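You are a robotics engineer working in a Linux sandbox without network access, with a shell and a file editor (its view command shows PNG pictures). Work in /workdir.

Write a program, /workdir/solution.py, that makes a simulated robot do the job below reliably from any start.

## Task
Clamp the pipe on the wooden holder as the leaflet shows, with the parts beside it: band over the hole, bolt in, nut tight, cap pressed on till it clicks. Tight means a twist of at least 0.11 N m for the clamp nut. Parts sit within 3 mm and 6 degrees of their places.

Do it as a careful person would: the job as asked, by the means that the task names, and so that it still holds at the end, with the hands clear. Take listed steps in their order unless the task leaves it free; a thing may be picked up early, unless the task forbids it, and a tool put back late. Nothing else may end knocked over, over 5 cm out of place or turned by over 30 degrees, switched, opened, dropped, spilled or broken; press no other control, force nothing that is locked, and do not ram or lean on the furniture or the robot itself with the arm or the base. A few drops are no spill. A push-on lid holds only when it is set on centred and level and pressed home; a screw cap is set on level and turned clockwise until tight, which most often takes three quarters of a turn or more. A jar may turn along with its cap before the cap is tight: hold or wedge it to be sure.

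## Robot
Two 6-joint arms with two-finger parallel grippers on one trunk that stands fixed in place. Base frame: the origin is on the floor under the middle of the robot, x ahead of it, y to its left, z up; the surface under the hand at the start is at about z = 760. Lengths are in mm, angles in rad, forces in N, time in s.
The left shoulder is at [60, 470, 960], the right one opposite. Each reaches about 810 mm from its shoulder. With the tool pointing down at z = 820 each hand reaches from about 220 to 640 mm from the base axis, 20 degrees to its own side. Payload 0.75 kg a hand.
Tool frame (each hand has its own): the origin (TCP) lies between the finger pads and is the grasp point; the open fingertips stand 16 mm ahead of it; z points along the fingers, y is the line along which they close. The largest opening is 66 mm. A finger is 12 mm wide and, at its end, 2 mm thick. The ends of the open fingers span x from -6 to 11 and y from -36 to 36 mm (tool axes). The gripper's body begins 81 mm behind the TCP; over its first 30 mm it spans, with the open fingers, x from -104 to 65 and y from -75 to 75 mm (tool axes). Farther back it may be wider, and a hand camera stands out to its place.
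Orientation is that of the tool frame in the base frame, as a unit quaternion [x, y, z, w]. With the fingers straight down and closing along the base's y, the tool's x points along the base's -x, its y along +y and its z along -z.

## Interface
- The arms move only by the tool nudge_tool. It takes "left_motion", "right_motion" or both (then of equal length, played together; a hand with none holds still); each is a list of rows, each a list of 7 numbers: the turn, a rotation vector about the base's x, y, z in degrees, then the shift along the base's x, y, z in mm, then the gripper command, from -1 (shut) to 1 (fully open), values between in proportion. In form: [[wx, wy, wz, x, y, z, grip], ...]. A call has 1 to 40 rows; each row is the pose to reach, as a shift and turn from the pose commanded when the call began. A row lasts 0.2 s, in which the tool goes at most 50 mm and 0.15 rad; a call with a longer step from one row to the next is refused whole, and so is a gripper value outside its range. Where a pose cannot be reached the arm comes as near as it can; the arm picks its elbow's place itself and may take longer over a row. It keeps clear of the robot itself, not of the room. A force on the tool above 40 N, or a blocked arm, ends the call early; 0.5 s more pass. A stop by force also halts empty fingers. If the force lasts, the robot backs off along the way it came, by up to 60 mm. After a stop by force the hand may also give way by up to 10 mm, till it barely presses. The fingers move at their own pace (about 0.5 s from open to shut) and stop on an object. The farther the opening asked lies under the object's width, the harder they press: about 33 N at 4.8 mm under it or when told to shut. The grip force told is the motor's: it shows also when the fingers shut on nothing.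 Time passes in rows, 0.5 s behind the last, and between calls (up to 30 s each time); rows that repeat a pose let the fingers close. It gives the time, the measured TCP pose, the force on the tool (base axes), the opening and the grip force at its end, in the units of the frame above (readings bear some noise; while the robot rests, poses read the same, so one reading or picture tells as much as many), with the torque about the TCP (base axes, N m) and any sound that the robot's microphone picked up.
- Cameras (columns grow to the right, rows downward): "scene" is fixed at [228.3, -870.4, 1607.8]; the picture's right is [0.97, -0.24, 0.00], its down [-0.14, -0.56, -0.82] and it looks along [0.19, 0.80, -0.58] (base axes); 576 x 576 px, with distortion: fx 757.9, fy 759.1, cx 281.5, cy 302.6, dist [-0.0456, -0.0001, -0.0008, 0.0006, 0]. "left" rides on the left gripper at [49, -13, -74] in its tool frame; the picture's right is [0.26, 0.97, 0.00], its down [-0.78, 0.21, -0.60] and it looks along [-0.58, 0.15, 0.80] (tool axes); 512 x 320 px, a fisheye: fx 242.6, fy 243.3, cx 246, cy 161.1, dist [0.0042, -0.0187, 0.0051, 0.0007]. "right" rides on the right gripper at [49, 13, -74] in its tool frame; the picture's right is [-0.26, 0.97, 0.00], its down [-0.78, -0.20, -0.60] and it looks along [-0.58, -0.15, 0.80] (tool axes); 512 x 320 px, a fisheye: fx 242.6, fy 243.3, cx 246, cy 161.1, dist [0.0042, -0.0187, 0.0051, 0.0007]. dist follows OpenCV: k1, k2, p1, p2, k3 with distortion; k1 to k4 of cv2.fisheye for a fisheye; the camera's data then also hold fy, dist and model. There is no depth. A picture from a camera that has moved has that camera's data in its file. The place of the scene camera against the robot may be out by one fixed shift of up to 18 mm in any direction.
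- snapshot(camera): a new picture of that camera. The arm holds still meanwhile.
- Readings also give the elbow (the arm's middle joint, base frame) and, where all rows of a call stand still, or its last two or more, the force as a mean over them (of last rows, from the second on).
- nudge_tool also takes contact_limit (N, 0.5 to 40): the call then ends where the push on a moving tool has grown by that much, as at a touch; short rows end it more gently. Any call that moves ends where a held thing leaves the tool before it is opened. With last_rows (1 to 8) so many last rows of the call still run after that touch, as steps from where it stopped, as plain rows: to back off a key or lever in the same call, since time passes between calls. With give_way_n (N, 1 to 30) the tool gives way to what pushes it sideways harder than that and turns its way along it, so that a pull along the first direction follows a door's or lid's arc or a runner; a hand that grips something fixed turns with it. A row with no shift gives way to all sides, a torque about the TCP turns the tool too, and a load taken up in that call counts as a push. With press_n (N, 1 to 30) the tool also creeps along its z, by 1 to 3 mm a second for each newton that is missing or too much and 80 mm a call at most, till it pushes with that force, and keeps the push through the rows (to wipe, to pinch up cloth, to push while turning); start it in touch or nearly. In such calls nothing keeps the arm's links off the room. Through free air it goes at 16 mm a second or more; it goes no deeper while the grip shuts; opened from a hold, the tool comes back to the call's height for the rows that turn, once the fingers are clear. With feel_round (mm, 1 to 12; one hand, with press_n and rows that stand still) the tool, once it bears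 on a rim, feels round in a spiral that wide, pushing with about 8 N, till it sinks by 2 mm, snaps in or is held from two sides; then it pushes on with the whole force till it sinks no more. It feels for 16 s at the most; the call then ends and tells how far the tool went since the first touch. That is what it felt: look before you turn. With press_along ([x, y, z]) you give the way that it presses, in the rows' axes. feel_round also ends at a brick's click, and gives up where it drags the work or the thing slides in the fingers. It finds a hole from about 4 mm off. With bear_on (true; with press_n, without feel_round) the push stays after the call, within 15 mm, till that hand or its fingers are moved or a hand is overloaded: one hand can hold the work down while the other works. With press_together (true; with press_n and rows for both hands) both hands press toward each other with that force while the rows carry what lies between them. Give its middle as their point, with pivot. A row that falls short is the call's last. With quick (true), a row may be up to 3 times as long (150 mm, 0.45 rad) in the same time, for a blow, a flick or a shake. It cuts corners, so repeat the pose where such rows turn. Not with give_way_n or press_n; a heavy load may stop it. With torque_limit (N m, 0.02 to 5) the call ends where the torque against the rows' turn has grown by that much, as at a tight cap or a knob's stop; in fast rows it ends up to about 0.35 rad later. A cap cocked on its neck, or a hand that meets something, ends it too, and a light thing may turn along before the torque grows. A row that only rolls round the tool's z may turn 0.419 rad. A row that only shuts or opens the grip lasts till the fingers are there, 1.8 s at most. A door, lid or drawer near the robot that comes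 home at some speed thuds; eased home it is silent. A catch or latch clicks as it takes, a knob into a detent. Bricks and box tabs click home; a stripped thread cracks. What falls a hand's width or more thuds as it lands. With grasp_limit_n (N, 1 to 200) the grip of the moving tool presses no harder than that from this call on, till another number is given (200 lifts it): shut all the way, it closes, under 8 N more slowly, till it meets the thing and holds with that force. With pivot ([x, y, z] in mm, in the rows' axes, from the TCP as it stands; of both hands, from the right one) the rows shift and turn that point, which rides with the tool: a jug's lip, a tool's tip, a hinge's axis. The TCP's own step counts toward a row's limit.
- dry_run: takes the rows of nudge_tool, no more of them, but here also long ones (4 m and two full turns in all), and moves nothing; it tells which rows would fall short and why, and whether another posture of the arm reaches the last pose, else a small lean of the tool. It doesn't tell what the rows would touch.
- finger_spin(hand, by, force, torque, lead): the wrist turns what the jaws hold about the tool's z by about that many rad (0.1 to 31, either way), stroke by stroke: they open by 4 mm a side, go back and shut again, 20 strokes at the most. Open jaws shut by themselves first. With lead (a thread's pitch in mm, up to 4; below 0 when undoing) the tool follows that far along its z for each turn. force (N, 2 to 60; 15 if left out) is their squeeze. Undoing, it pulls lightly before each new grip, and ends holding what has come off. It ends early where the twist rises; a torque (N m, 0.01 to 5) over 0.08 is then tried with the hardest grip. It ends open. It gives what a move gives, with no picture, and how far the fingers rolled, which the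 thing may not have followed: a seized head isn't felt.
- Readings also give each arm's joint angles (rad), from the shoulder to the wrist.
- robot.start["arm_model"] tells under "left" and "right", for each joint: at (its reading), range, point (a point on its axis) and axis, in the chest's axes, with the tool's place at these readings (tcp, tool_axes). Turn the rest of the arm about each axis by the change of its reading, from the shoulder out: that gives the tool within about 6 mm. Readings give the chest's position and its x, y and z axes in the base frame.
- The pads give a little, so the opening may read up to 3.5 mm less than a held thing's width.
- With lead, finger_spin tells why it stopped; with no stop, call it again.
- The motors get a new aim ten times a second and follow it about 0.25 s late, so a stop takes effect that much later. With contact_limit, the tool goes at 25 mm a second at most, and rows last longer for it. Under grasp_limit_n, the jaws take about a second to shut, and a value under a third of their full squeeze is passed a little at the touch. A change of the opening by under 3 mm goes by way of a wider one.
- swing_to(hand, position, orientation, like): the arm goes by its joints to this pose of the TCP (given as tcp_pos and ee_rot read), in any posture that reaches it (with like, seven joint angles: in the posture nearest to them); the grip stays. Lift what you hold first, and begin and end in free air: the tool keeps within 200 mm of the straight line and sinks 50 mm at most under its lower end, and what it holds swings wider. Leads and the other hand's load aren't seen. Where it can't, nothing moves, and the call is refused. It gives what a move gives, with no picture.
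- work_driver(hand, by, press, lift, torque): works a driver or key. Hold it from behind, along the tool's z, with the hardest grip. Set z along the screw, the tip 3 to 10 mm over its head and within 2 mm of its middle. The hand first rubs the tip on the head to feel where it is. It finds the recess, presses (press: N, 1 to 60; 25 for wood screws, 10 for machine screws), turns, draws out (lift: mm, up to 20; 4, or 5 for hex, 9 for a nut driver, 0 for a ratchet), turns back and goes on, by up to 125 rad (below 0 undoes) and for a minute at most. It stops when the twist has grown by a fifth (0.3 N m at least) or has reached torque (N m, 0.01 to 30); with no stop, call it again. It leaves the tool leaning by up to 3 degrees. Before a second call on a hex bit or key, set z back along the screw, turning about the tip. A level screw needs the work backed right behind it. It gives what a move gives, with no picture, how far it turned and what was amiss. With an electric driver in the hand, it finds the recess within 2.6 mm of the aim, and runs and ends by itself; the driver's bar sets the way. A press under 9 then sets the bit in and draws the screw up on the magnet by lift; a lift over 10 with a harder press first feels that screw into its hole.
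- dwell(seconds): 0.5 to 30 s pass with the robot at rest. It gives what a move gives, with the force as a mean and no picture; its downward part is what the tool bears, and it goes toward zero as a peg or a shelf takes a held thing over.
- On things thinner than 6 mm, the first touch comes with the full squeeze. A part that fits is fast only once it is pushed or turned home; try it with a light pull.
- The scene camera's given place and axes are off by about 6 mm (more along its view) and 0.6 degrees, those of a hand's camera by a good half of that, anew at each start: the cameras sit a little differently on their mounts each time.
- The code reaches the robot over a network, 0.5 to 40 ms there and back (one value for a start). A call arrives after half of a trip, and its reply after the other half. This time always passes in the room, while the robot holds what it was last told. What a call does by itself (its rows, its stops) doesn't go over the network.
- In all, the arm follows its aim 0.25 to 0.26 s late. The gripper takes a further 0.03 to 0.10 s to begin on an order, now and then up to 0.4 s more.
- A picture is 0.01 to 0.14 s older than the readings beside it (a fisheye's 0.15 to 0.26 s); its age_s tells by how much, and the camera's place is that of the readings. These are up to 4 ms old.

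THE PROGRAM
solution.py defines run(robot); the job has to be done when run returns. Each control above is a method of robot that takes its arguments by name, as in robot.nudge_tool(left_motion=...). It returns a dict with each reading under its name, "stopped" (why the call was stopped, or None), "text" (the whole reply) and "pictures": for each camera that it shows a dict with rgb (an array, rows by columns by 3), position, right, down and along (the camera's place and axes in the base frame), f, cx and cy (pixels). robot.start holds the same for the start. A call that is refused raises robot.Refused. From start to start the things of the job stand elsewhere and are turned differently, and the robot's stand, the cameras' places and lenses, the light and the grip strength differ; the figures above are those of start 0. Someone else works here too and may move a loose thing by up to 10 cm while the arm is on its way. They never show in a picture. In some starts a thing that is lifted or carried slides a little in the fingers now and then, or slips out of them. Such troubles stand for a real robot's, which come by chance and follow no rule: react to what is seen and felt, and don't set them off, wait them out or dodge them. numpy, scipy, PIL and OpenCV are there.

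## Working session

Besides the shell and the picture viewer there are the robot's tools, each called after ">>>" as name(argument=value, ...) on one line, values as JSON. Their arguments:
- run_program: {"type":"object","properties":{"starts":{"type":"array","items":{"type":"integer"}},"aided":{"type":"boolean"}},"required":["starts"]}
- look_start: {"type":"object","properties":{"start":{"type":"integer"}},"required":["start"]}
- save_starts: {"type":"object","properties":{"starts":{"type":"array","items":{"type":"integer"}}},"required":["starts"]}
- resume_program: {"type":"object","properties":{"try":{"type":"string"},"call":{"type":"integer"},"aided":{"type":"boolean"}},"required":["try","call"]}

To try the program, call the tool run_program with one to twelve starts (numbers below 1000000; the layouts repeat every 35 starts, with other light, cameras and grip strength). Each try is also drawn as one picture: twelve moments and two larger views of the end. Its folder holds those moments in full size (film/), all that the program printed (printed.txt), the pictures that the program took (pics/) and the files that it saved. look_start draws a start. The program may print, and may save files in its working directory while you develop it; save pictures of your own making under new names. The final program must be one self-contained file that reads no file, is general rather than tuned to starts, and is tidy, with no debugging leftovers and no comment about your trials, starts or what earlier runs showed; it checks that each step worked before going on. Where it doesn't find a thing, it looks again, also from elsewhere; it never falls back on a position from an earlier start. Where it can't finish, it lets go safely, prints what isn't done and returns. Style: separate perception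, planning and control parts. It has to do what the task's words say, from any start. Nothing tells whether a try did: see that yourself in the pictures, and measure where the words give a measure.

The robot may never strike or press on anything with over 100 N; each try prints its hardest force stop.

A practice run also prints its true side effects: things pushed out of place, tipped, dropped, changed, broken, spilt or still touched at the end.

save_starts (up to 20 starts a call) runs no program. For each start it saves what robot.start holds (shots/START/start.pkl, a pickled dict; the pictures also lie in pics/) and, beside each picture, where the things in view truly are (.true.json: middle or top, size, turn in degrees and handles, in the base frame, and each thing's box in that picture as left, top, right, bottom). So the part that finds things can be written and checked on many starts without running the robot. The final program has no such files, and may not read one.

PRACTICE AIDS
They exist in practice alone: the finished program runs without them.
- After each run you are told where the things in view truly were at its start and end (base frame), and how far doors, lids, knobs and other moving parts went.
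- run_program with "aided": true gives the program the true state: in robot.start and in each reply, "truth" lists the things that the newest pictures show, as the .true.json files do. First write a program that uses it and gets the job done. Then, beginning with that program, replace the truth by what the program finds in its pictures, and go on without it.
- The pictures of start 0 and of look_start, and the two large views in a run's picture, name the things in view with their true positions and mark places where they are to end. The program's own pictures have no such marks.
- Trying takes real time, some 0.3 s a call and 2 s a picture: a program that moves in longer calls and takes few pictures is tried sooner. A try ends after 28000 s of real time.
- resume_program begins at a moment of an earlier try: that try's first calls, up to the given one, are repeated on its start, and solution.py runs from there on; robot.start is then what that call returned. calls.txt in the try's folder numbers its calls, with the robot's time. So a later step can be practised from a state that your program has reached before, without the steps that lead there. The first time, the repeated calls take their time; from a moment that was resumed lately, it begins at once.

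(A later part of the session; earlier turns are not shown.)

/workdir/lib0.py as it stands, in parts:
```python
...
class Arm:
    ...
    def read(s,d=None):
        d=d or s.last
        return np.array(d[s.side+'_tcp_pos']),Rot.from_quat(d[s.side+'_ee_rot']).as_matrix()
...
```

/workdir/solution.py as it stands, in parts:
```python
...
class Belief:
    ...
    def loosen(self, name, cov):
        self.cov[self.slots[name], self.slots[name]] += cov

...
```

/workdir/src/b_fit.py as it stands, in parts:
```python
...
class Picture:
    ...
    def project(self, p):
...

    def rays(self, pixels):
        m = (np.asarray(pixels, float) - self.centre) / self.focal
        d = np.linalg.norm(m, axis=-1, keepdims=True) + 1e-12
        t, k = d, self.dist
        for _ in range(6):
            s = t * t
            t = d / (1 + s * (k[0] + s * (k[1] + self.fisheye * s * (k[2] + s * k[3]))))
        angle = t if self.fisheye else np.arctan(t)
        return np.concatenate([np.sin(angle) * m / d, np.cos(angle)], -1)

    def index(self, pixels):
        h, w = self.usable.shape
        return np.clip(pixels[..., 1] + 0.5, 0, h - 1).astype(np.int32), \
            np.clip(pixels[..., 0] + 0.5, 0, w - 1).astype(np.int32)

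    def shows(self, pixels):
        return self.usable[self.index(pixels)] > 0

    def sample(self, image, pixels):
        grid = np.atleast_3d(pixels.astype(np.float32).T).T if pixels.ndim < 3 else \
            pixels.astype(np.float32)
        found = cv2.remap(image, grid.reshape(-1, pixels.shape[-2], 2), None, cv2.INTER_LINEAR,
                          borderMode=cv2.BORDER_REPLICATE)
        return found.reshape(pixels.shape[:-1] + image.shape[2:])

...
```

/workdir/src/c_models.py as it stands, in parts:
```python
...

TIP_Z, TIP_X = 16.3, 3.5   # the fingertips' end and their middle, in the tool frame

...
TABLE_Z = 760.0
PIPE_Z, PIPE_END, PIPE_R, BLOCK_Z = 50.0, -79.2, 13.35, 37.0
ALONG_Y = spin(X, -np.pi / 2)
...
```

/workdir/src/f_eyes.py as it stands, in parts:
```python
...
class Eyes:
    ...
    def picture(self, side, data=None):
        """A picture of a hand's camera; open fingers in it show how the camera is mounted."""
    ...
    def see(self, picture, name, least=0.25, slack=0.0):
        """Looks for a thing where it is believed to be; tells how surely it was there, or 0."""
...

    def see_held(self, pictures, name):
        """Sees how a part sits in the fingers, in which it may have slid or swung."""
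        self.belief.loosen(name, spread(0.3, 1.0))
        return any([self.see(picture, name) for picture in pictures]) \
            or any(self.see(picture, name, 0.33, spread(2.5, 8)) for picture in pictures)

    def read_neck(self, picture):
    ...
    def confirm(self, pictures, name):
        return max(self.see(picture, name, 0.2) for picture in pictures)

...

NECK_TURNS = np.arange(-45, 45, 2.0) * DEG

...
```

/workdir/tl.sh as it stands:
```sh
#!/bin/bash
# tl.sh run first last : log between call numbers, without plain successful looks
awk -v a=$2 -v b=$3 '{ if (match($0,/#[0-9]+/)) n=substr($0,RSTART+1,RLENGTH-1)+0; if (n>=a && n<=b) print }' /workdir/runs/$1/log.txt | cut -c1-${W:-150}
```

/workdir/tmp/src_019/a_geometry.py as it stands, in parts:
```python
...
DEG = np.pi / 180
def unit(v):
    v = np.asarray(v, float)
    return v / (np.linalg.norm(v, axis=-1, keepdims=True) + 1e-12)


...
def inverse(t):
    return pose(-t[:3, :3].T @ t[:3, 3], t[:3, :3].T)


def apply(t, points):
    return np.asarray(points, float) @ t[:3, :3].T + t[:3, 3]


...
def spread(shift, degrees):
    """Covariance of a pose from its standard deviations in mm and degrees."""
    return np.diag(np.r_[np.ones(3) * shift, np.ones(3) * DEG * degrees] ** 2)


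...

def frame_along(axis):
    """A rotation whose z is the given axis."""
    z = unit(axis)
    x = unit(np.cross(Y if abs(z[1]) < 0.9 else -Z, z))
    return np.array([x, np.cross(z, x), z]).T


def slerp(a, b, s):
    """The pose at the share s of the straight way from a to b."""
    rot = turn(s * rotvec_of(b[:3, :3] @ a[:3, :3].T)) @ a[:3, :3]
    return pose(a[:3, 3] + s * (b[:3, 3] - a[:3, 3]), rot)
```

```bash
cd /workdir; ./tl.sh 020_start18 188 232; RAW=1 SC=2 COLS=3 ./py show.py runs/020_start18 226-232 "holder:(-35,0,50)"; cp tmp/a.png tmp/a18.png; RAW=1 SC=2 COLS=3 ./py show.py runs/020_start27 189-196 "holder:(-35,0,50)"; cat show.py
```

```text
  #188 l band ok 0.32 n20 d0.3/1 (0.1 -37.2 49.4) r-4.0 y-0 E(1.4 0.5 0.2) T t5 y0
  #189 r band ok 0.34 n168 d0.8/0 (0.0 -37.9 49.3) r-4.4 y-0 E(1.4 -0.2 0.0) T t5 y0
  #188 l bolt ok 0.49 n35 d0.1/0 (-50.4 -39.0 28.9) t2 y-0 E(1.5 -0.6 -0.1) T t3 y83 slip(-1 0 0 1 1 0)
  #189 r bolt ok 0.44 n48 d0.4/0 (-50.4 -39.0 28.6) t2 y-0 E(1.6 -0.6 -0.5) T t3 y83 slip(-0 0 -0 1 1 0)
  #190 step l (-1.9 0.1 -2.5)(1.4 -1.4 -0.5) F(1 1 -5) tip(-49.2 -37.4 62.8)
  #191 l band ok 0.32 n37 d1.1/0 (0.1 -37.9 49.4) r2.6 y0 E(1.4 -0.2 0.1) T t2 y0
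  #192 r band ok 0.36 n174 d0.2/0 (0.1 -38.1 49.3) r2.7 y-0 E(1.4 -0.4 0.0) T t2 y0
  #191 l bolt ok 0.49 n35 d0.1/0 (-50.2 -37.2 38.2) t2 y-0 E(0.6 -0.9 0.1) T t3 y83 slip(-1 0 -0 1 1 0)
  #192 r bolt ok 0.39 n45 d0.1/0 (-50.2 -37.2 38.3) t2 y-1 E(0.6 -0.9 0.2) T t3 y83 slip(-1 0 -0 1 1 0)
WRIGGLE  #192 t652
  #193 step l (-2.4 -0.8 2.1)(-1.4 -1.5 -0.2) F(3 -4 -3) tip(-41.9 -38.6 67.1)
  #194 l band ok 0.35 n50 d0.1/1 (0.0 -39.1 49.3) r8.6 y-0 E(0.5 -0.4 -0.3) T t9 y0
  #195 r band ok 0.32 n185 d0.0/0 (0.0 -39.1 49.3) r8.5 y-0 E(0.5 -0.4 -0.3) T t9 y0
  #194 l bolt ok 0.50 n29 d0.2/1 (-43.0 -39.3 42.5) t3 y-0 E(0.7 -0.0 0.5) T t3 y83 slip(-1 1 -0 0 0 0)
  #195 r bolt ok 0.32 n46 d0.1/0 (-43.0 -39.3 42.4) t3 y-0 E(0.7 -0.1 0.4) T t3 y83 slip(-1 1 -0 0 0 0)
CARRY_BAND  #195 t662
  #196 line l (-1.0 -1.7 0.8)(-0.1 0.1 -0.5) F(9 -9 -3) tip(-41.7 -3.0 67.0)
  #197 l band ok 0.28 n53 d0.4/2 (-0.0 -2.6 49.3) r7.8 y-0 E(1.4 0.1 -0.5) T t7 y0
  #198 r band ok 0.29 n217 d0.2/1 (-0.1 -2.7 49.2) r8.5 y-0 E(1.4 0.0 -0.4) T t7 y0
  #197 l bolt ok 0.38 n29 d0.1/1 (-43.8 -2.7 42.4) t1 y-0 E(1.5 0.2 0.4) T t0 y83 slip(-0 1 -0 0 -0 0)
  #198 r bolt ok 0.28 n47 d0.2/0 (-43.7 -2.7 42.3) t1 y-0 E(1.6 0.1 0.3) T t0 y83 slip(-0 1 -0 0 -0 0)
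  #202 settle l True n4 q2 1.30 (-0.6 -0.0 -1.3)(-0.4 -0.2 0.0) F(-1 0 -1)
  #203 l band ok 0.21 n54 d0.3/1 (0.0 0.0 49.3) r1.1 y-0 E(1.3 0.7 -0.4) T t1 y0
  #204 r band ok 0.32 n217 d0.2/0 (-0.0 0.1 49.2) r1.3 y0 E(1.3 0.8 -0.4) T t1 y0
  #203 l bolt ok 0.36 n30 d0.1/0 (-44.4 -0.1 37.9) t0 y-0 E(0.9 0.7 -0.1) T t0 y83 slip(-0 1 -0 0 -0 0)
  #204 r bolt ok 0.29 n42 d0.3/0 (-44.5 -0.1 38.3) t1 y-0 E(0.8 0.8 0.3) T t0 y83 slip(-0 1 0 -0 -0 0)
SEAT_BOLT  #204 t691
WRIGGLE  #204 t691
  #205 step l (-6.0 -1.7 -0.6)(-0.4 -2.5 -0.6) F(-1 0 2) tip(-36.0 -2.0 63.1)
  #206 l band ok 0.24 n71 d0.5/0 (0.0 -1.4 49.3) r4.9 y-0 E(0.4 0.3 0.7) T t1 y0
  #207 r band ok 0.32 n215 d0.1/0 (0.0 -1.5 49.3) r4.8 y-0 E(0.4 0.2 0.6) T t1 y0
  #206 l bolt NO 0.15 n22 d0.0/0 (-37.4 -1.9 38.5) t3 y-1 E(3.3 -0.1 0.5) T t7 y83 slip(-0 1 0 -0 -0 0)
  #207 r bolt NO 0.18 n45 d0.0/0 (-37.4 -1.9 38.5) t3 y-1 E(3.3 -0.1 0.5) T t7 y83 slip(-0 1 0 -0 -0 0)
  #206 l bolt ok 0.34 n45 d2.0/14 (-38.7 -0.8 37.6) t17 y-1 E(-1.6 -0.1 -1.1) T t7 y83 slip(-2 2 -1 4 -14 0)
  #208 line l (-2.9 -1.9 0.8)(-0.2 -0.0 -0.7) F(11 -10 -2) tip(-29.0 -2.9 63.7)
  #209 step l (-6.4 -2.1 0.3)(0.4 -0.6 -0.9) F(-6 3 1) tip(-29.1 -3.1 63.2)
  #210 l band ok 0.29 n96 d0.5/1 (0.1 -3.9 49.3) r8.9 y0 E(0.6 -0.2 -0.2) T t9 y0
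  #211 r band ok 0.33 n206 d0.1/1 (0.1 -3.8 49.4) r9.5 y0 E(0.6 -0.1 0.0) T t9 y0
  #210 l bolt ok 0.36 n46 d0.5/2 (-38.0 -3.8 39.4) t3 y-1 E(-2.4 -0.6 -0.6) T t23 y83 slip(-2 1 -0 6 -15 0)
  #211 r bolt NO 0.22 n61 d0.0/0 (-38.0 -3.8 39.4) t3 y-1 E(-2.4 -0.6 -0.6) T t23 y83 slip(-2 1 -0 6 -15 0)
  #212 line l (-3.5 -2.6 1.1)(-0.3 0.2 -1.0) F(9 -9 -2) tip(-28.2 -5.1 63.1)
  #213 step l (-4.9 -3.4 3.1)(0.3 -0.6 -1.3) F(-4 0 3) tip(-27.0 -5.9 65.1)
  #214 l band ok 0.29 n101 d0.3/0 (0.1 -6.6 49.3) r15.1 y0 E(0.9 0.1 -0.5) T t14 y0
  #215 r band ok 0.32 n213 d0.1/0 (0.1 -6.7 49.3) r14.7 y0 E(0.9 0.0 -0.7) T t14 y0
  #214 l bolt ok 0.25 n46 d0.4/1 (-37.4 -7.3 42.6) t2 y-1 E(-2.5 -0.8 0.6) T t24 y84 slip(-2 1 0 6 -16 0)
  #215 r bolt NO 0.13 n62 d0.0/0 (-37.4 -7.3 42.6) t2 y-1 E(-2.5 -0.8 0.6) T t24 y84 slip(-2 1 0 6 -16 0)
  #217 line l (-3.8 -3.4 1.3)(-0.3 0.2 -1.0) F(12 -10 -2) tip(-27.4 -8.4 62.8)
  #218 step l (-5.5 -3.4 1.2)(0.5 -0.6 -1.1) F(6 -5 3) tip(-27.1 -8.4 62.7)
  #219 l band ok 0.32 n98 d0.2/1 (0.0 -8.6 49.3) r9.0 y0 E(0.5 0.1 -0.2) T t9 y0
  #220 r band ok 0.34 n205 d0.1/0 (0.0 -8.5 49.3) r9.4 y0 E(0.5 0.2 -0.1) T t9 y0
  #219 l bolt ok 0.37 n41 d1.1/1 (-38.0 -10.7 40.8) t2 y-1 E(-2.1 -2.3 2.8) T t24 y87 slip(-3 0 1 7 -17 0)
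  #220 r bolt NO 0.23 n63 d0.0/0 (-38.0 -10.7 40.8) t2 y-1 E(-2.1 -2.3 2.8) T t24 y87 slip(-3 0 1 7 -17 0)
  #221 nudge_tool: stopped in row 16 (left hand): the held thing left the tool; the commanded pose is now the measured one
Setback: the bolt slipped out of the fingers.
FREE_HANDS  #221 t789
TAKE_STOCK bolt #225 t808
  #228 l band ok 0.44 n180 d0.3/1 (0.1 -12.6 49.4) r-8.9 y0 E(1.6 -0.9 -1.1) T t5 y0
  #228 l bolt NO 0.10 n39 d0.0/0 (-41.9 -12.6 31.4) t9 y0 E(5.1 0.1 -6.8) T t38 y104
  #230 l band ok 0.47 n200 d0.4/1 (0.1 -11.7 49.4) r-8.4 y-0 E(1.6 0.0 -0.9) T t5 y0
  #230 l bolt NO 0.18 n39 d0.0/0 (-41.1 -11.6 31.9) t8 y-0 E(6.0 1.0 -6.2) T t38 y104
  #232 l band ok 0.40 n180 d0.6/1 (0.1 -12.4 49.4) r-8.2 y0 E(1.5 -0.9 -0.9) T t5 y0
  #232 l bolt NO 0.11 n40 d0.0/0 (-43.1 -12.8 31.7) t8 y0 E(4.0 -0.1 -6.4) T t38 y104
  #232 review {'band': np.True_, 'bolt': np.False_}
FIT_BOLT  #232 t832
SEARCH  #232 t832
"""python3 show.py rundir [first last | n1,n2] [scale] [zoom name]"""
from dev import *
import sys
def stream(f):
    with open(f,'rb') as h:
        while True:
            try: yield pickle.load(h)
            except (EOFError,pickle.UnpicklingError): return
def loadrun(d,keep=lambda r:True):
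    if os.path.exists(d+'/pics.stream'):
        R={}
        for x in stream(d+'/pics.stream'):
            if x['kind']=='pic':
                if keep(x): x['data']['rgb']=cv2.imdecode(x['data']['rgb'],1);x['after']=x['before'];x['fits']={};R[x['key']]=x
            elif x['key'] in R: r=R[x['key']];r['after']=x['after'];r['fits'][x['name']]=x['fit']
        R=list(R.values())
    else: R=pickle.load(open(d+'/pics.pkl','rb'))
    for r in R:
        for k in('before','after'):
            b=Belief();b.__dict__.update(r[k]);r[k]=b
            if b.cov is None: b.cov=np.zeros((6*len(b.slots),)*2)
    return R
def recpic(r):
    p=Picture(r['data']);p.camera=r['side']+' camera';mask_fingers(p,r['before'].at(p.camera,r['side']),r['gap']);return p
def items(r,names=None,which='after'):
    B=r[which];cam=r['side']+' camera';N=[n for n in SHAPES if n in B.known]
    return [(SHAPES[n],B.at(n,cam),[(B.at(o,n),SHAPES[o]) for o in N if o!=n],(0,0,255) if n!='holder' else (255,0,0)) for n in (names or r['fits']) if n in N]
if __name__=='__main__':
    R=loadrun(sys.argv[1]);sel=sys.argv[2];zoom=sys.argv[3] if len(sys.argv)>3 else None
    if '-' in sel: a,b=map(int,sel.split('-'));R=[r for r in R if a<=r['no']<=b]
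    else: R=[r for r in R if r['no'] in list(map(int,sel.split(',')))]
    ims=[];raw=os.environ.get('RAW');sc=float(os.environ.get('SC',3 if zoom else 1))
    for r in R:
        p=recpic(r);it=[] if raw else items(r)
        if zoom:
            c=p.project(apply(r['after'].at(zoom.split(':')[0],p.camera),eval(zoom.split(':')[1]) if ':' in zoom else [0,0,0]))
            ims.append(draw(p,it,sc,c,(400,320),'%d %s'%(r['no'],r['side'])))
        else: ims.append(draw(p,it,sc,label='%d %s'%(r['no'],r['side'])))
    sheet(ims,min(len(ims),int(os.environ.get('COLS',4 if zoom else 3))))
```

View /workdir/tmp/a18.png

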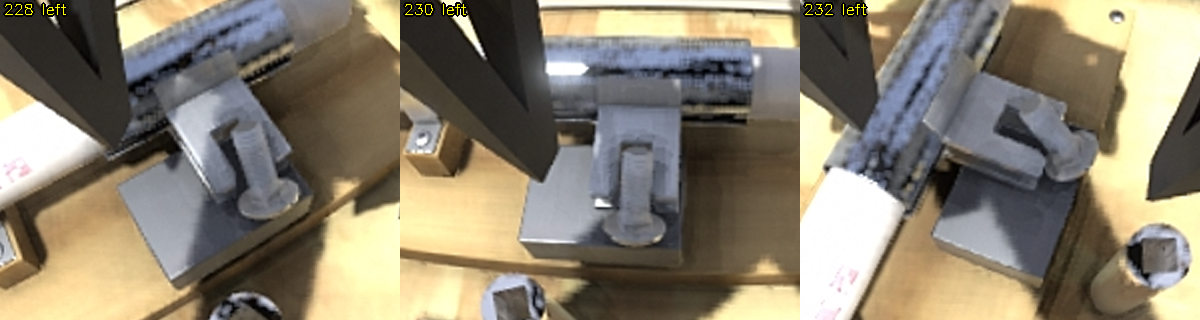

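View /workdir/tmp/a.png

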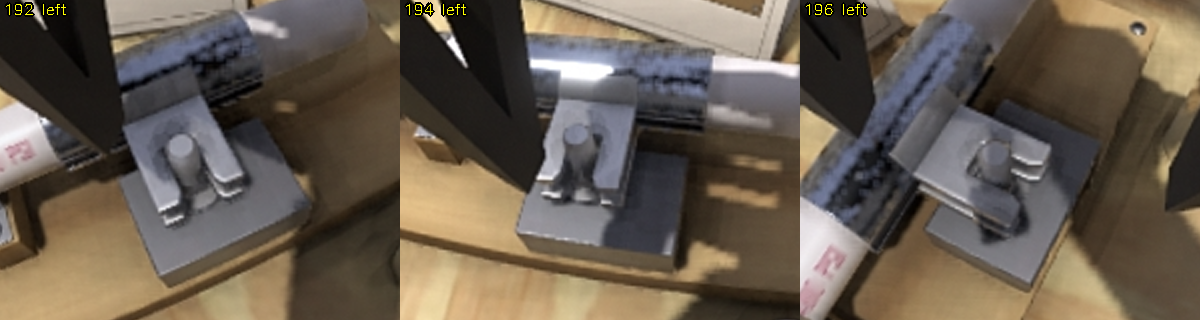

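```bash
cd /workdir; grep -l -E "left the tool|slipped" runs/*/log.txt runs/*/printed.txt 2>/dev/null; for f in $(grep -l -E "left the tool|slipped" runs/01[5-9]*/log.txt 2>/dev/null); do echo == $f; grep -B7 -m2 -E "left the tool|slipped" $f | cut -c1-170; done; ls runs | tail -30 | tr '\n' ' '; cat runs/020_start0/printed.txt | tail -20 | cut -c1-300
```

```text
runs/016_start34/log.txt
runs/017_start32/log.txt
runs/018_start33/log.txt
runs/019_start25/log.txt
runs/020_start18/log.txt
== runs/016_start34/log.txt
  #24 nudge_tool:  | left joints allow a turn about the tool's z of: [1.92, -4.189]
  #24 line l (0.6 0.2 -1.2)(0.0 0.1 0.3) F(-5.3 5.3 1.8)
  #25 nudge_tool:  | left joints allow a turn about the tool's z of: [1.92, -4.189]
  #25 set_gap l 31.4 f 33.4 F(0.0 1.9 2.5)
  #26 nudge_tool:  | left joints allow a turn about the tool's z of: [1.92, -4.189]
  #27 l band ok 0.49 n66 d 1.0 2.1 slip (0.4 -0.6 0.8)(-0.4 0.6 -2.0)
BAND left 32
  #28 nudge_tool:  | left joints allow a turn about the tool's z of: [1.745, -4.189] stopped in row 7 (left hand): the held thing left the tool; the commanded pose is now
== runs/017_start32/log.txt
  #20 set_gap r 44.1 f 0.0 F(-2.8 -1.7 -0.2)
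  #21 r band ok 0.37 n99 d 1.7 0.1
  #26 settle r False n4 q2 1.09 (-2.2 -1.3 -0.6)(-0.3 0.5 -0.1) F(2.6 3.2 -3.5)
  #27 line r (-0.3 -0.5 1.5)(-0.1 -0.1 -0.1) F(-4.3 -2.7 1.1)
  #28 set_gap r 31.5 f 32.1 F(-5.7 -3.8 0.5)
  #30 r band NO 0.12 n116 d 0.0 0.0 slip (0.0 0.0 -0.0)(0.0 -0.0 -0.0)
TROUBLE the band is not in the fingers as it should be
  #31 nudge_tool:  | stopped in row 1 (right hand): the held thing left the tool; the commanded pose is now the measured one
== runs/018_start33/log.txt
  #280 r band ok 0.27 n118 d3.1/0 (0.0 -3.0 49.3) r0.2 y0 E(1.3 0.6 -0.6) T t0 y0
  #280 r nut ok 0.28 n68 d0.7/1 (-35.1 -3.1 59.2) t0 y-104 E(1.2 0.6 -1.6) T t0 y79
  #281 l band ok 0.33 n207 d0.1/0 (0.0 -3.1 49.4) r-0.6 y0 E(1.3 0.5 -0.8) T t0 y0
  #281 l nut NO 0.13 n30 d0.0/0 (-35.1 -3.2 59.1) t1 y-104 E(1.2 0.5 -1.8) T t0 y79
  #282 roll -300 True q5 -2.536 lag -2 M -0.09 gap 21.6 tip(-37.2 -3.1 61.9) F(2 3 1)
  #286 set_gap r 13.4 f 12.5
  MOVED band [450.0, -42.0, 810.0] -> [450.0, -31.0, 810.0] -90.0 0 at #287
  #287 nudge_tool: stopped in row 10 (right hand): the held thing left the tool; the commanded pose is now the measured one
== runs/019_start25/log.txt
  #341 roll 2 True q5 2.990 lag 19 M 0.15 gap 13.4 tip(-34.9 1.9 58.3) F(-11 8 -0)
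  #342 roll 2 True q5 3.033 lag 10 M 0.12 gap 13.4 tip(-34.8 1.4 58.3) F(2 -3 1)
  #344 l band ok 0.30 n99 d0.9/0 (-0.1 1.1 49.4) r0.1 y-0 E(1.2 0.8 -0.6) T t0 y0
  #344 l nut NO 0.24 n68 d0.0/0 (-35.3 1.1 58.9) t0 y156 E(-0.0 -0.2 0.0) T t0 y218
  #345 r band ok 0.37 n199 d0.1/1 (-0.1 1.1 49.4) r0.6 y-0 E(1.2 0.8 -0.4) T t0 y0
  #345 r nut NO 0.17 n20 d0.0/0 (-35.2 1.2 59.2) t1 y156 E(0.1 -0.1 0.3) T t0 y218
  #346 roll -300 True q5 -2.190 lag -3 M -0.05 gap 25.5 tip(-36.6 0.4 56.8) F(3 -3 0)
  #349 nudge_tool: stopped in row 4 (left hand): the held thing left the tool; the commanded pose is now the measured one
015_start5 015_start6 016_start32 016_start33 016_start34 016_start6 016_start9 017_start32 017_start33 017_start6 018_start0 018_start33 019_start12 019_start14 019_start18 019_start2 019_start25 019_start27 019_start3 019_start4 019_start5 019_start6 019_start7 019_start8 020_start0 020_start18 020_start27 020_start3 020_start33 020_start5 
```

```bash
cd /workdir; cp -r src tmp/src_020; cat > tmp/ed1.py <<'EOF'
import re
def sub(f,a,b,n=1):
    p='/workdir/src/'+f;s=open(p).read()
    assert s.count(a)>=1,(f,a)
    assert n==0 or s.count(a)==n,(f,a,s.count(a))
    open(p,'w').write(s.replace(a,b))
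def cut(f,a,b,new=''):
    """replace from the start of a up to (not including) b; b None = end of file"""
    p='/workdir/src/'+f;s=open(p).read()
    assert s.count(a)==1,(f,a,s.count(a))
    i=s.index(a);j=len(s) if b is None else s.index(b,i+1)
    open(p,'w').write(s[:i]+new+s[j:])
EOF
cat > tmp/e1.py <<'EOF'
import sys;sys.path.insert(0,'/workdir/tmp')
from ed1 import *
cut('f_eyes.py','NECK_TURNS = np',None,'''NECK_TURNS = np.arange(-45, 45) * DEG


def neck_scores(picture, at):
    """How well each turn of the square neck suits the lines where its faces meet the bolt's head."""
    eye = inverse(at)[:3, 3]
    step = 0.5 * np.linalg.norm(eye) / picture.focal[0]
    angles = (NECK_TURNS[:, None] + np.arange(4) * np.pi / 2).ravel()
    faces = np.c_[np.cos(angles), np.sin(angles), 0 * angles][:, None, None]
    off, along = np.linspace(-0.8, 0.8, 9), np.linspace(-4.3, 4.3, 15)
    points = 5 * Z + faces * (4.6 + off)[:, None, None] + np.cross(Z, faces) * along[:, None]
    outer, inner = (picture.project(apply(at, points + s * faces)) for s in (step, -step))
    change = (picture.sample(picture.features, outer) - picture.sample(picture.features, inner)) \\
        * (1, 2, 1) * (picture.shows(outer) & picture.shows(inner))[..., None]
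    lines = (np.linalg.norm(change.mean(2), axis=-1) * (1 - 0.3 * off ** 2)).max(1).reshape(-1, 4)
    facing = np.maximum(faces @ unit(eye * (1, 1, 0)), 0).reshape(-1, 4)
    return (lines * facing).sum(1) / facing.sum(1)
''')
sub('f_eyes.py','''    def see_held(self, pictures, name):
        """Sees how a part sits in the fingers, in which it may have slid or swung."""
        self.belief.loosen(name, spread(0.3, 1.0))
        return any([self.see(picture, name) for picture in pictures]) \\
            or any(self.see(picture, name, 0.33, spread(2.5, 8)) for picture in pictures)
''','''    def see_held(self, pictures, name, in_plain_view=True):
        """Sees how a part sits in the fingers, in which it may have slid or swung."""
        self.belief.loosen(name, spread(0.3, 1.0))
        if not any([self.see(picture, name) for picture in pictures]) and in_plain_view:
            any(self.see(picture, name, 0.35, spread(2.5, 8)) for picture in pictures)
''')
sub('f_eyes.py','''        return max(self.see(picture, name, 0.2) for picture in pictures)''','''        return max(self.see(picture, name, 0.15) for picture in pictures)''')
cut('a_geometry.py','def frame_along','def slerp')
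cut('b_fit.py','    def rays(self','    def index(self')
sub('c_models.py',"TIP_Z, TIP_X = 16.3, 3.5   # the fingertips' end and their middle, in the tool frame","TIP_Z = 16.3   # the fingertips' end, in the tool frame")
sub('c_models.py',"PIPE_Z, PIPE_END, PIPE_R, BLOCK_Z = 50.0, -79.2, 13.35, 37.0","PIPE_Z, PIPE_END, BLOCK_Z = 50.0, -79.2, 37.0")
EOF
python3 tmp/e1.py; grep -n "frame_along\|\.rays\|TIP_X\|PIPE_R" *.py src/*.py | grep -v solution.py | head; ./tl.sh 020_start27 160 196
```

```text
x1.py:3:    return pose(np.array([x,0,z])-rot@[TIP_X,0,TIP_Z],rot)
  #160 l band ok 0.51 n40 d0.5/0 (0.0 -38.8 49.4) r-4.6 y-0 E(1.4 -1.1 0.1) T t5 y0
  #161 r band ok 0.38 n235 d0.1/0 (0.0 -38.8 49.4) r-5.0 y-0 E(1.4 -1.1 -0.0) T t5 y0
  #160 l bolt ok 0.50 n35 d0.3/0 (-62.1 -41.1 29.8) t1 y-0 E(1.4 -0.4 0.8) T t1 y178 slip(0 -0 -1 1 1 0)
  #161 r bolt ok 0.30 n49 d0.4/0 (-61.8 -41.2 29.6) t0 y-0 E(1.6 -0.5 0.6) T t1 y178 slip(0 -0 -1 1 1 0)
  #162 settle l True n1 q2 1.17 (0.5 -1.0 0.4)(0.5 -0.1 -0.1) F(3 -2 -1)
  #163 step l (-1.2 -0.8 1.0)(0.6 -2.3 0.0) F(-2 2 -0) tip(-49.7 -39.1 55.4)
  #164 l band ok 0.42 n29 d0.3/0 (0.1 -38.8 49.4) r-4.6 y-0 E(1.4 -1.1 0.1) T t5 y0
  #165 r band ok 0.36 n203 d0.1/0 (0.0 -38.8 49.4) r-4.7 y-0 E(1.4 -1.1 0.1) T t5 y0
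  #164 l bolt ok 0.48 n35 d0.2/0 (-50.3 -39.6 30.3) t2 y-0 E(1.5 -1.1 0.3) T t3 y178 slip(0 -0 -1 1 1 0)
  #165 r bolt ok 0.38 n49 d0.4/0 (-50.2 -39.6 30.0) t2 y-0 E(1.6 -1.1 -0.0) T t3 y178 slip(0 -0 -1 1 1 0)
  #166 step l (-0.3 -1.8 0.1)(0.1 -2.5 -0.1) F(7 -6 -4) tip(-47.8 -40.0 65.8)
  #167 l band ok 0.41 n34 d0.7/2 (0.1 -40.4 49.3) r6.5 y0 E(1.5 -0.7 0.2) T t5 y0
  #168 r band ok 0.35 n198 d0.1/1 (0.1 -40.3 49.4) r5.6 y0 E(1.4 -0.6 -0.1) T t5 y0
  #167 l bolt ok 0.45 n34 d0.2/1 (-48.4 -40.4 40.6) t3 y-0 E(1.2 -0.8 -0.4) T t4 y178 slip(0 -0 -1 1 1 0)
  #168 r bolt ok 0.36 n45 d0.1/0 (-48.4 -40.3 40.5) t3 y-0 E(1.2 -0.8 -0.5) T t4 y178 slip(0 -0 -1 1 1 0)
WRIGGLE  #168 t521
  #169 step l (-1.7 0.2 0.7)(-1.5 -2.6 -0.3) F(1 -2 -1) tip(-41.3 -39.4 66.5)
  #170 l band ok 0.33 n56 d0.3/1 (0.1 -40.4 49.4) r3.2 y-0 E(1.4 -0.7 -1.7) T t8 y0
  #171 r band ok 0.33 n203 d0.0/0 (0.1 -40.4 49.4) r2.8 y0 E(1.4 -0.7 -1.8) T t8 y0
  #170 l bolt ok 0.40 n30 d0.1/1 (-42.1 -40.8 41.1) t4 y-0 E(0.3 -0.7 0.0) T t4 y178 slip(0 -0 -1 1 0 0)
  #171 r bolt NO 0.20 n44 d0.0/0 (-42.1 -40.8 41.1) t4 y-0 E(0.3 -0.7 0.0) T t4 y178 slip(0 -0 -1 1 0 0)
CARRY_BAND  #171 t530
  #172 line l (-1.3 -2.0 -0.6)(-0.3 -0.0 -0.2) F(9 -8 -3) tip(-41.2 -3.0 66.2)
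  #173 l band ok 0.25 n52 d0.2/0 (0.1 -3.4 49.3) r7.6 y-0 E(1.5 0.3 0.5) T t6 y0
  #174 r band ok 0.40 n216 d0.1/1 (0.1 -3.4 49.4) r6.6 y-0 E(1.5 0.3 0.2) T t6 y0
  #173 l bolt ok 0.28 n30 d0.2/1 (-43.3 -3.5 40.9) t0 y-0 E(1.1 -0.8 -0.1) T t1 y178 slip(0 -0 -1 1 1 0)
  #174 r bolt ok 0.33 n45 d0.3/0 (-43.2 -3.5 40.6) t1 y-0 E(1.2 -0.7 -0.4) T t1 y178 slip(0 -0 -1 1 1 0)
  #176 settle l True n2 q2 1.24 (0.1 -0.2 0.3)(0.3 0.4 0.0) F(6 -4 -0)
  #177 l band ok 0.28 n56 d0.2/1 (0.0 -0.2 49.3) r7.0 y-0 E(1.5 0.5 0.3) T t4 y0
  #178 r band ok 0.37 n219 d0.1/1 (-0.0 -0.3 49.3) r7.9 y-0 E(1.4 0.4 0.5) T t4 y0
  #177 l bolt ok 0.33 n31 d0.2/1 (-42.5 -0.1 40.2) t1 y0 E(1.9 -0.3 0.2) T t1 y178 slip(0 -0 -1 0 1 0)
  #178 r bolt NO 0.20 n49 d0.0/0 (-42.5 -0.1 40.2) t1 y0 E(1.9 -0.3 0.2) T t1 y178 slip(0 -0 -1 0 1 0)
SEAT_BOLT  #178 t557
WRIGGLE  #178 t557
  #179 step l (-1.0 -0.3 1.1)(-0.7 -2.1 0.2) F(3 -1 -1) tip(-31.8 -0.4 65.9)
  #180 l band ok 0.22 n90 d0.1/0 (0.0 -0.1 49.3) r7.3 y0 E(0.4 0.6 0.3) T t5 y0
  #181 r band ok 0.35 n217 d0.1/0 (0.0 -0.2 49.3) r7.4 y0 E(0.5 0.5 0.4) T t5 y0
  #180 l bolt NO 0.17 n20 d0.0/0 (-32.6 -0.7 40.0) t2 y0 E(2.1 0.2 -0.0) T t1 y178 slip(0 -0 -1 0 1 0)
  #181 r bolt NO 0.16 n43 d0.0/0 (-32.6 -0.7 40.0) t2 y0 E(2.1 0.2 -0.0) T t1 y178 slip(0 -0 -1 0 1 0)
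  #180 l bolt ok 0.39 n25 d5.8/26 (-34.7 3.8 43.0) t27 y-0 E(-3.9 9.8 1.3) T t1 y178 slip(-1 4 2 -20 -15 0)
  #182 step l (-11.2 12.0 10.3)(-4.9 -8.0 1.4) F(-5 5 0) tip(-35.1 4.5 65.3)
LEAVE  #182 t579
  #186 l band ok 0.37 n128 d0.3/0 (0.0 5.6 49.3) r-2.1 y-0 E(1.4 0.3 -1.3) T t0 y0
  #187 r band ok 0.38 n234 d0.2/1 (0.0 5.4 49.3) r-1.0 y-0 E(1.3 0.2 -1.0) T t0 y0
  #186 l bolt ok 0.42 n46 d0.2/1 (-36.2 5.4 37.4) t1 y-0 E(0.9 -0.0 -0.6) T t0 y-180
Setback: the bolt is not home.
FREE_HANDS  #187 t589
TAKE_STOCK bolt #189 t611
  #192 l band ok 0.42 n169 d0.6/0 (0.1 4.8 49.4) r-0.4 y0 E(1.4 -0.5 -0.7) T t0 y0
  #192 l bolt ok 0.24 n49 d0.4/0 (-36.8 4.6 38.0) t0 y0 E(0.5 -0.7 0.0) T t0 y-180
  #194 l band ok 0.44 n172 d0.6/1 (0.1 5.3 49.4) r0.5 y-0 E(1.4 0.1 -0.5) T t0 y0
  #194 l bolt ok 0.35 n49 d0.3/0 (-37.0 5.2 38.3) t0 y-0 E(0.4 -0.1 0.3) T t0 y-180
  #196 l band ok 0.34 n204 d0.4/0 (0.1 4.5 49.4) r-2.5 y0 E(1.4 -0.8 -1.4) T t0 y0
  #196 l bolt ok 0.23 n45 d0.5/1 (-35.4 4.7 36.7) t2 y0 E(1.5 -0.5 -1.3) T t0 y-180
  #196 review {'band': np.True_, 'bolt': np.False_}
FIT_BOLT  #196 t631
SEARCH  #196 t631
```

```bash
cd /workdir; grep -n -E "^FIT_|^START|^TIGHTEN|^WRENCH" runs/020_start5/log.txt; awk '/^TIGHTEN/,/^FIT_CAP/' runs/020_start5/log.txt | grep -v " band ok\|roll 2 " | cut -c1-135 | head -70
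```

```text
23:FIT_BAND  #51 t179
55:FIT_BOLT  #90 t268
136:FIT_NUT  #162 t464
149:START_NUT  #181 t515
173:TIGHTEN  #201 t605
262:WRENCH  #318 t1115
271:WRENCH  #333 t1140
280:WRENCH  #346 t1162
289:WRENCH  #359 t1182
301:WRENCH  #372 t1205
315:WRENCH  #391 t1233
324:WRENCH  #405 t1252
342:WRENCH  #429 t1287
360:WRENCH  #452 t1317
381:WRENCH  #478 t1356
391:WRENCH  #489 t1371
398:FIT_CAP  #496 t1382
455:FIT_CAP  #552 t1502
TIGHTEN  #201 t605
  #202 settle r True n1 q2 0.69 (-0.4 -1.2 1.3)(-0.1 -0.9 -0.2) F(-3 -3 0)
  #203 roll -120 True q5 -0.951 lag -2 M -0.13 gap 24.4 tip(-35.7 -1.0 65.7) F(-2 -2 -2)
  #208 settle r True n5 q2 0.69 (0.2 0.3 1.8)(0.3 -1.3 -0.0) F(2 3 0)
  #209 set_gap r 13.7 f 23.2
  #210 step r (-2.4 -0.2 0.1)(-0.1 -0.2 0.1) F(-6 -7 0) tip(-34.8 0.7 67.2)
  #211 roll 180 True q5 2.180 lag 15 M 0.11 gap 13.6 tip(-35.8 0.5 68.7) F(-10 -14 -4)
  #215 settle r True n1 q2 0.71 (-1.5 -0.3 -0.2)(0.2 -0.9 0.2) F(7 10 0)
  #216 roll -180 True q5 -0.960 lag -0 M -0.12 gap 23.5 tip(-36.3 1.8 66.4) F(-7 -9 -1)
  #221 settle r True n5 q2 0.71 (-0.3 -0.8 -1.5)(0.4 -1.3 0.1) F(8 10 0)
  #222 set_gap r 13.6 f 22.9
  #223 step r (-3.2 1.8 0.5)(-0.7 -0.9 0.4) F(6 9 0) tip(-35.6 1.4 63.4)
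  #224 roll 180 True q5 2.176 lag 14 M 0.08 gap 13.5 tip(-36.0 1.8 64.6) F(-7 -10 -2)
  #228 settle r True n1 q2 0.71 (-0.4 -0.4 1.6)(0.5 -0.8 0.2) F(-3 -3 0)
  #229 roll -180 True q5 -0.981 lag -6 M -0.08 gap 24.5 tip(-35.8 1.9 67.0) F(-3 -3 -1)
  #234 settle r False n5 q2 0.72 (-0.8 -2.0 -2.5)(0.6 -0.6 0.0) F(5 4 -0)
  #235 set_gap r 13.6 f 22.3
  #236 step r (-3.5 2.3 0.3)(-0.4 -0.7 0.3) F(-2 -2 -1) tip(-35.9 0.7 62.5)
  #237 roll 180 True q5 2.157 lag 14 M 0.11 gap 13.6 tip(-36.6 1.6 63.6) F(-8 -10 -0)
  #241 roll -180 True q5 -0.981 lag -1 M -0.10 gap 24.7 tip(-35.3 3.1 63.7) F(10 10 -1)
  #244 settle r True n3 q2 0.72 (0.1 0.4 -0.3)(0.2 -1.4 0.0) F(-4 -5 -1)
  #245 set_gap r 13.4 f 23.0
  #246 step r (-3.2 1.2 -0.2)(-0.2 -1.0 0.4) F(1 3 1) tip(-35.6 2.1 64.4)
  #247 roll 180 True q5 2.152 lag 15 M 0.13 gap 13.3 tip(-35.7 0.7 64.6) F(4 6 0)
  #252 settle r True n2 q2 0.73 (-0.1 -1.0 0.1)(1.0 -0.6 0.2) F(-0 1 -0)
  #253 roll -180 True q5 -1.018 lag 1 M -0.08 gap 24.4 tip(-36.0 1.8 63.8) F(2 3 -1)
  #254 set_gap r 13.6 f 22.9
  #255 step r (-2.9 2.4 -0.1)(-0.3 -0.7 0.4) F(-3 -2 0) tip(-35.4 2.4 63.8)
  #256 roll 180 True q5 2.122 lag 10 M 0.10 gap 13.5 tip(-35.7 1.8 63.0) F(-4 -4 -2)
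  #260 roll -180 True q5 -1.009 lag -8 M -0.05 gap 24.6 tip(-36.4 1.7 61.5) F(1 1 -1)
  #262 settle r True n2 q2 0.74 (0.4 0.2 -1.6)(1.3 -1.5 0.1) F(6 8 -1)
  #263 set_gap r 13.6 f 22.9
  #264 step r (-2.9 2.2 -0.1)(-0.3 -0.5 0.2) F(0 1 0) tip(-35.3 2.9 62.1)
  #265 roll 180 True q5 2.126 lag 14 M 0.12 gap 13.5 tip(-35.8 1.8 62.8) F(-9 -12 -4)
  #269 settle r True n1 q2 0.73 (-0.5 -0.9 0.5)(0.3 -1.7 -0.0) F(6 7 1)
  #270 roll -180 True q5 -1.011 lag -5 M -0.11 gap 23.4 tip(-36.4 2.8 63.8) F(2 3 -0)
  #271 set_gap r 13.6 f 22.8
  #272 step r (-3.0 1.5 0.2)(-0.4 -0.4 0.2) F(1 4 -0) tip(-35.4 2.3 64.3)
  #273 roll 180 True q5 2.126 lag 12 M 0.08 gap 13.6 tip(-35.4 2.1 64.7) F(-8 -10 -2)
  #278 settle r True n2 q2 0.74 (-0.5 -1.4 0.4)(1.0 -0.9 0.2) F(4 3 -0)
  #279 roll -180 True q5 -1.021 lag -5 M -0.11 gap 24.6 tip(-36.8 2.4 63.4) F(-5 -5 -1)
  #280 settle r True n1 q2 0.73 (0.1 -1.0 0.6)(1.2 -1.1 0.3) F(-2 -2 -1)
  #281 set_gap r 13.6 f 23.0
  #282 step r (-1.8 0.0 -0.0)(-1.0 -0.5 0.2) F(-6 -8 -1) tip(-34.2 -0.1 66.4)
  #283 roll 180 True q5 2.115 lag 11 M 0.08 gap 13.6 tip(-34.7 1.8 67.3) F(-2 -2 -2)
  #287 settle r True n1 q2 0.71 (0.3 -0.8 -0.1)(0.8 -1.0 0.3) F(-7 -7 0)
  #288 roll -180 True q5 -1.037 lag -4 M -0.09 gap 23.5 tip(-34.0 1.0 63.9) F(1 2 -1)
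  #289 settle r True n1 q2 0.71 (0.1 -0.2 1.1)(1.0 -0.6 0.3) F(5 8 -0)
  #290 set_gap r 13.5 f 23.1
  #291 step r (-0.9 1.4 0.2)(-0.3 -0.6 0.2) F(7 9 2) tip(-33.3 1.4 64.2)
  #292 roll 180 True q5 2.091 lag 14 M 0.13 gap 13.4 tip(-34.2 0.8 66.1) F(-11 -12 -3)
  #296 settle r True n1 q2 0.72 (-0.7 -0.4 -0.3)(0.6 -1.1 0.2) F(7 8 0)
  #297 roll -180 True q5 -1.042 lag -4 M -0.08 gap 24.4 tip(-33.2 1.8 64.5) F(5 7 1)
  #298 settle r True n1 q2 0.72 (-0.2 -0.7 -0.9)(0.6 -1.2 0.1) F(7 9 0)
  #299 set_gap r 13.6 f 22.7
  #300 step r (-1.7 1.4 0.1)(-0.3 -0.5 0.3) F(5 6 -1) tip(-34.2 0.9 61.9)
  #301 roll 180 True q5 2.080 lag 18 M 0.14 gap 13.5 tip(-34.2 1.6 62.9) F(-1 -1 -1)
  #305 roll -180 True q5 -1.051 lag -8 M -0.13 gap 23.4 tip(-34.4 1.1 63.3) F(-6 -7 -1)
  #306 set_gap r 13.5 f 23.1
  #307 step r (-1.4 1.7 -0.2)(0.0 -0.4 0.2) F(8 12 -0) tip(-33.8 1.0 63.6)
  #308 roll 180 True q5 2.079 lag 15 M 0.20 gap 13.6 tip(-33.2 0.9 66.1) F(1 1 -0)
  #314 settle r True n3 q2 0.67 (0.1 0.1 1.7)(0.2 0.1 0.1) F(-3 -4 0)
  #315 roll -180 True q5 -1.072 lag -2 M -0.13 gap 23.5 tip(-32.7 2.6 65.9) F(-3 -4 -0)
  #316 settle r True n1 q2 0.67 (-0.1 0.3 0.9)(0.4 0.0 0.2) F(-3 -3 -0)
  #317 set_gap r 13.5 f 23.3
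  #318 nudge_tool: stopped in row 22 (right hand): the torque grew by the amount asked; the commanded pose is now the measured one
  #318 roll 180 False q5 1.541 lag -0 M -0.02 gap 13.7 tip(-33.4 2.6 63.7) F(5 6 2)
WRENCH  #318 t1115
  #325 settle r True n3 q2 0.67 (-0.0 -0.5 2.3)(0.2 -0.0 0.2) F(-4 -4 -0)
  #326 roll -180 True q5 -1.587 lag -2 M -0.06 gap 24.0 tip(-37.2 3.1 59.0) F(9 14 -1)
```

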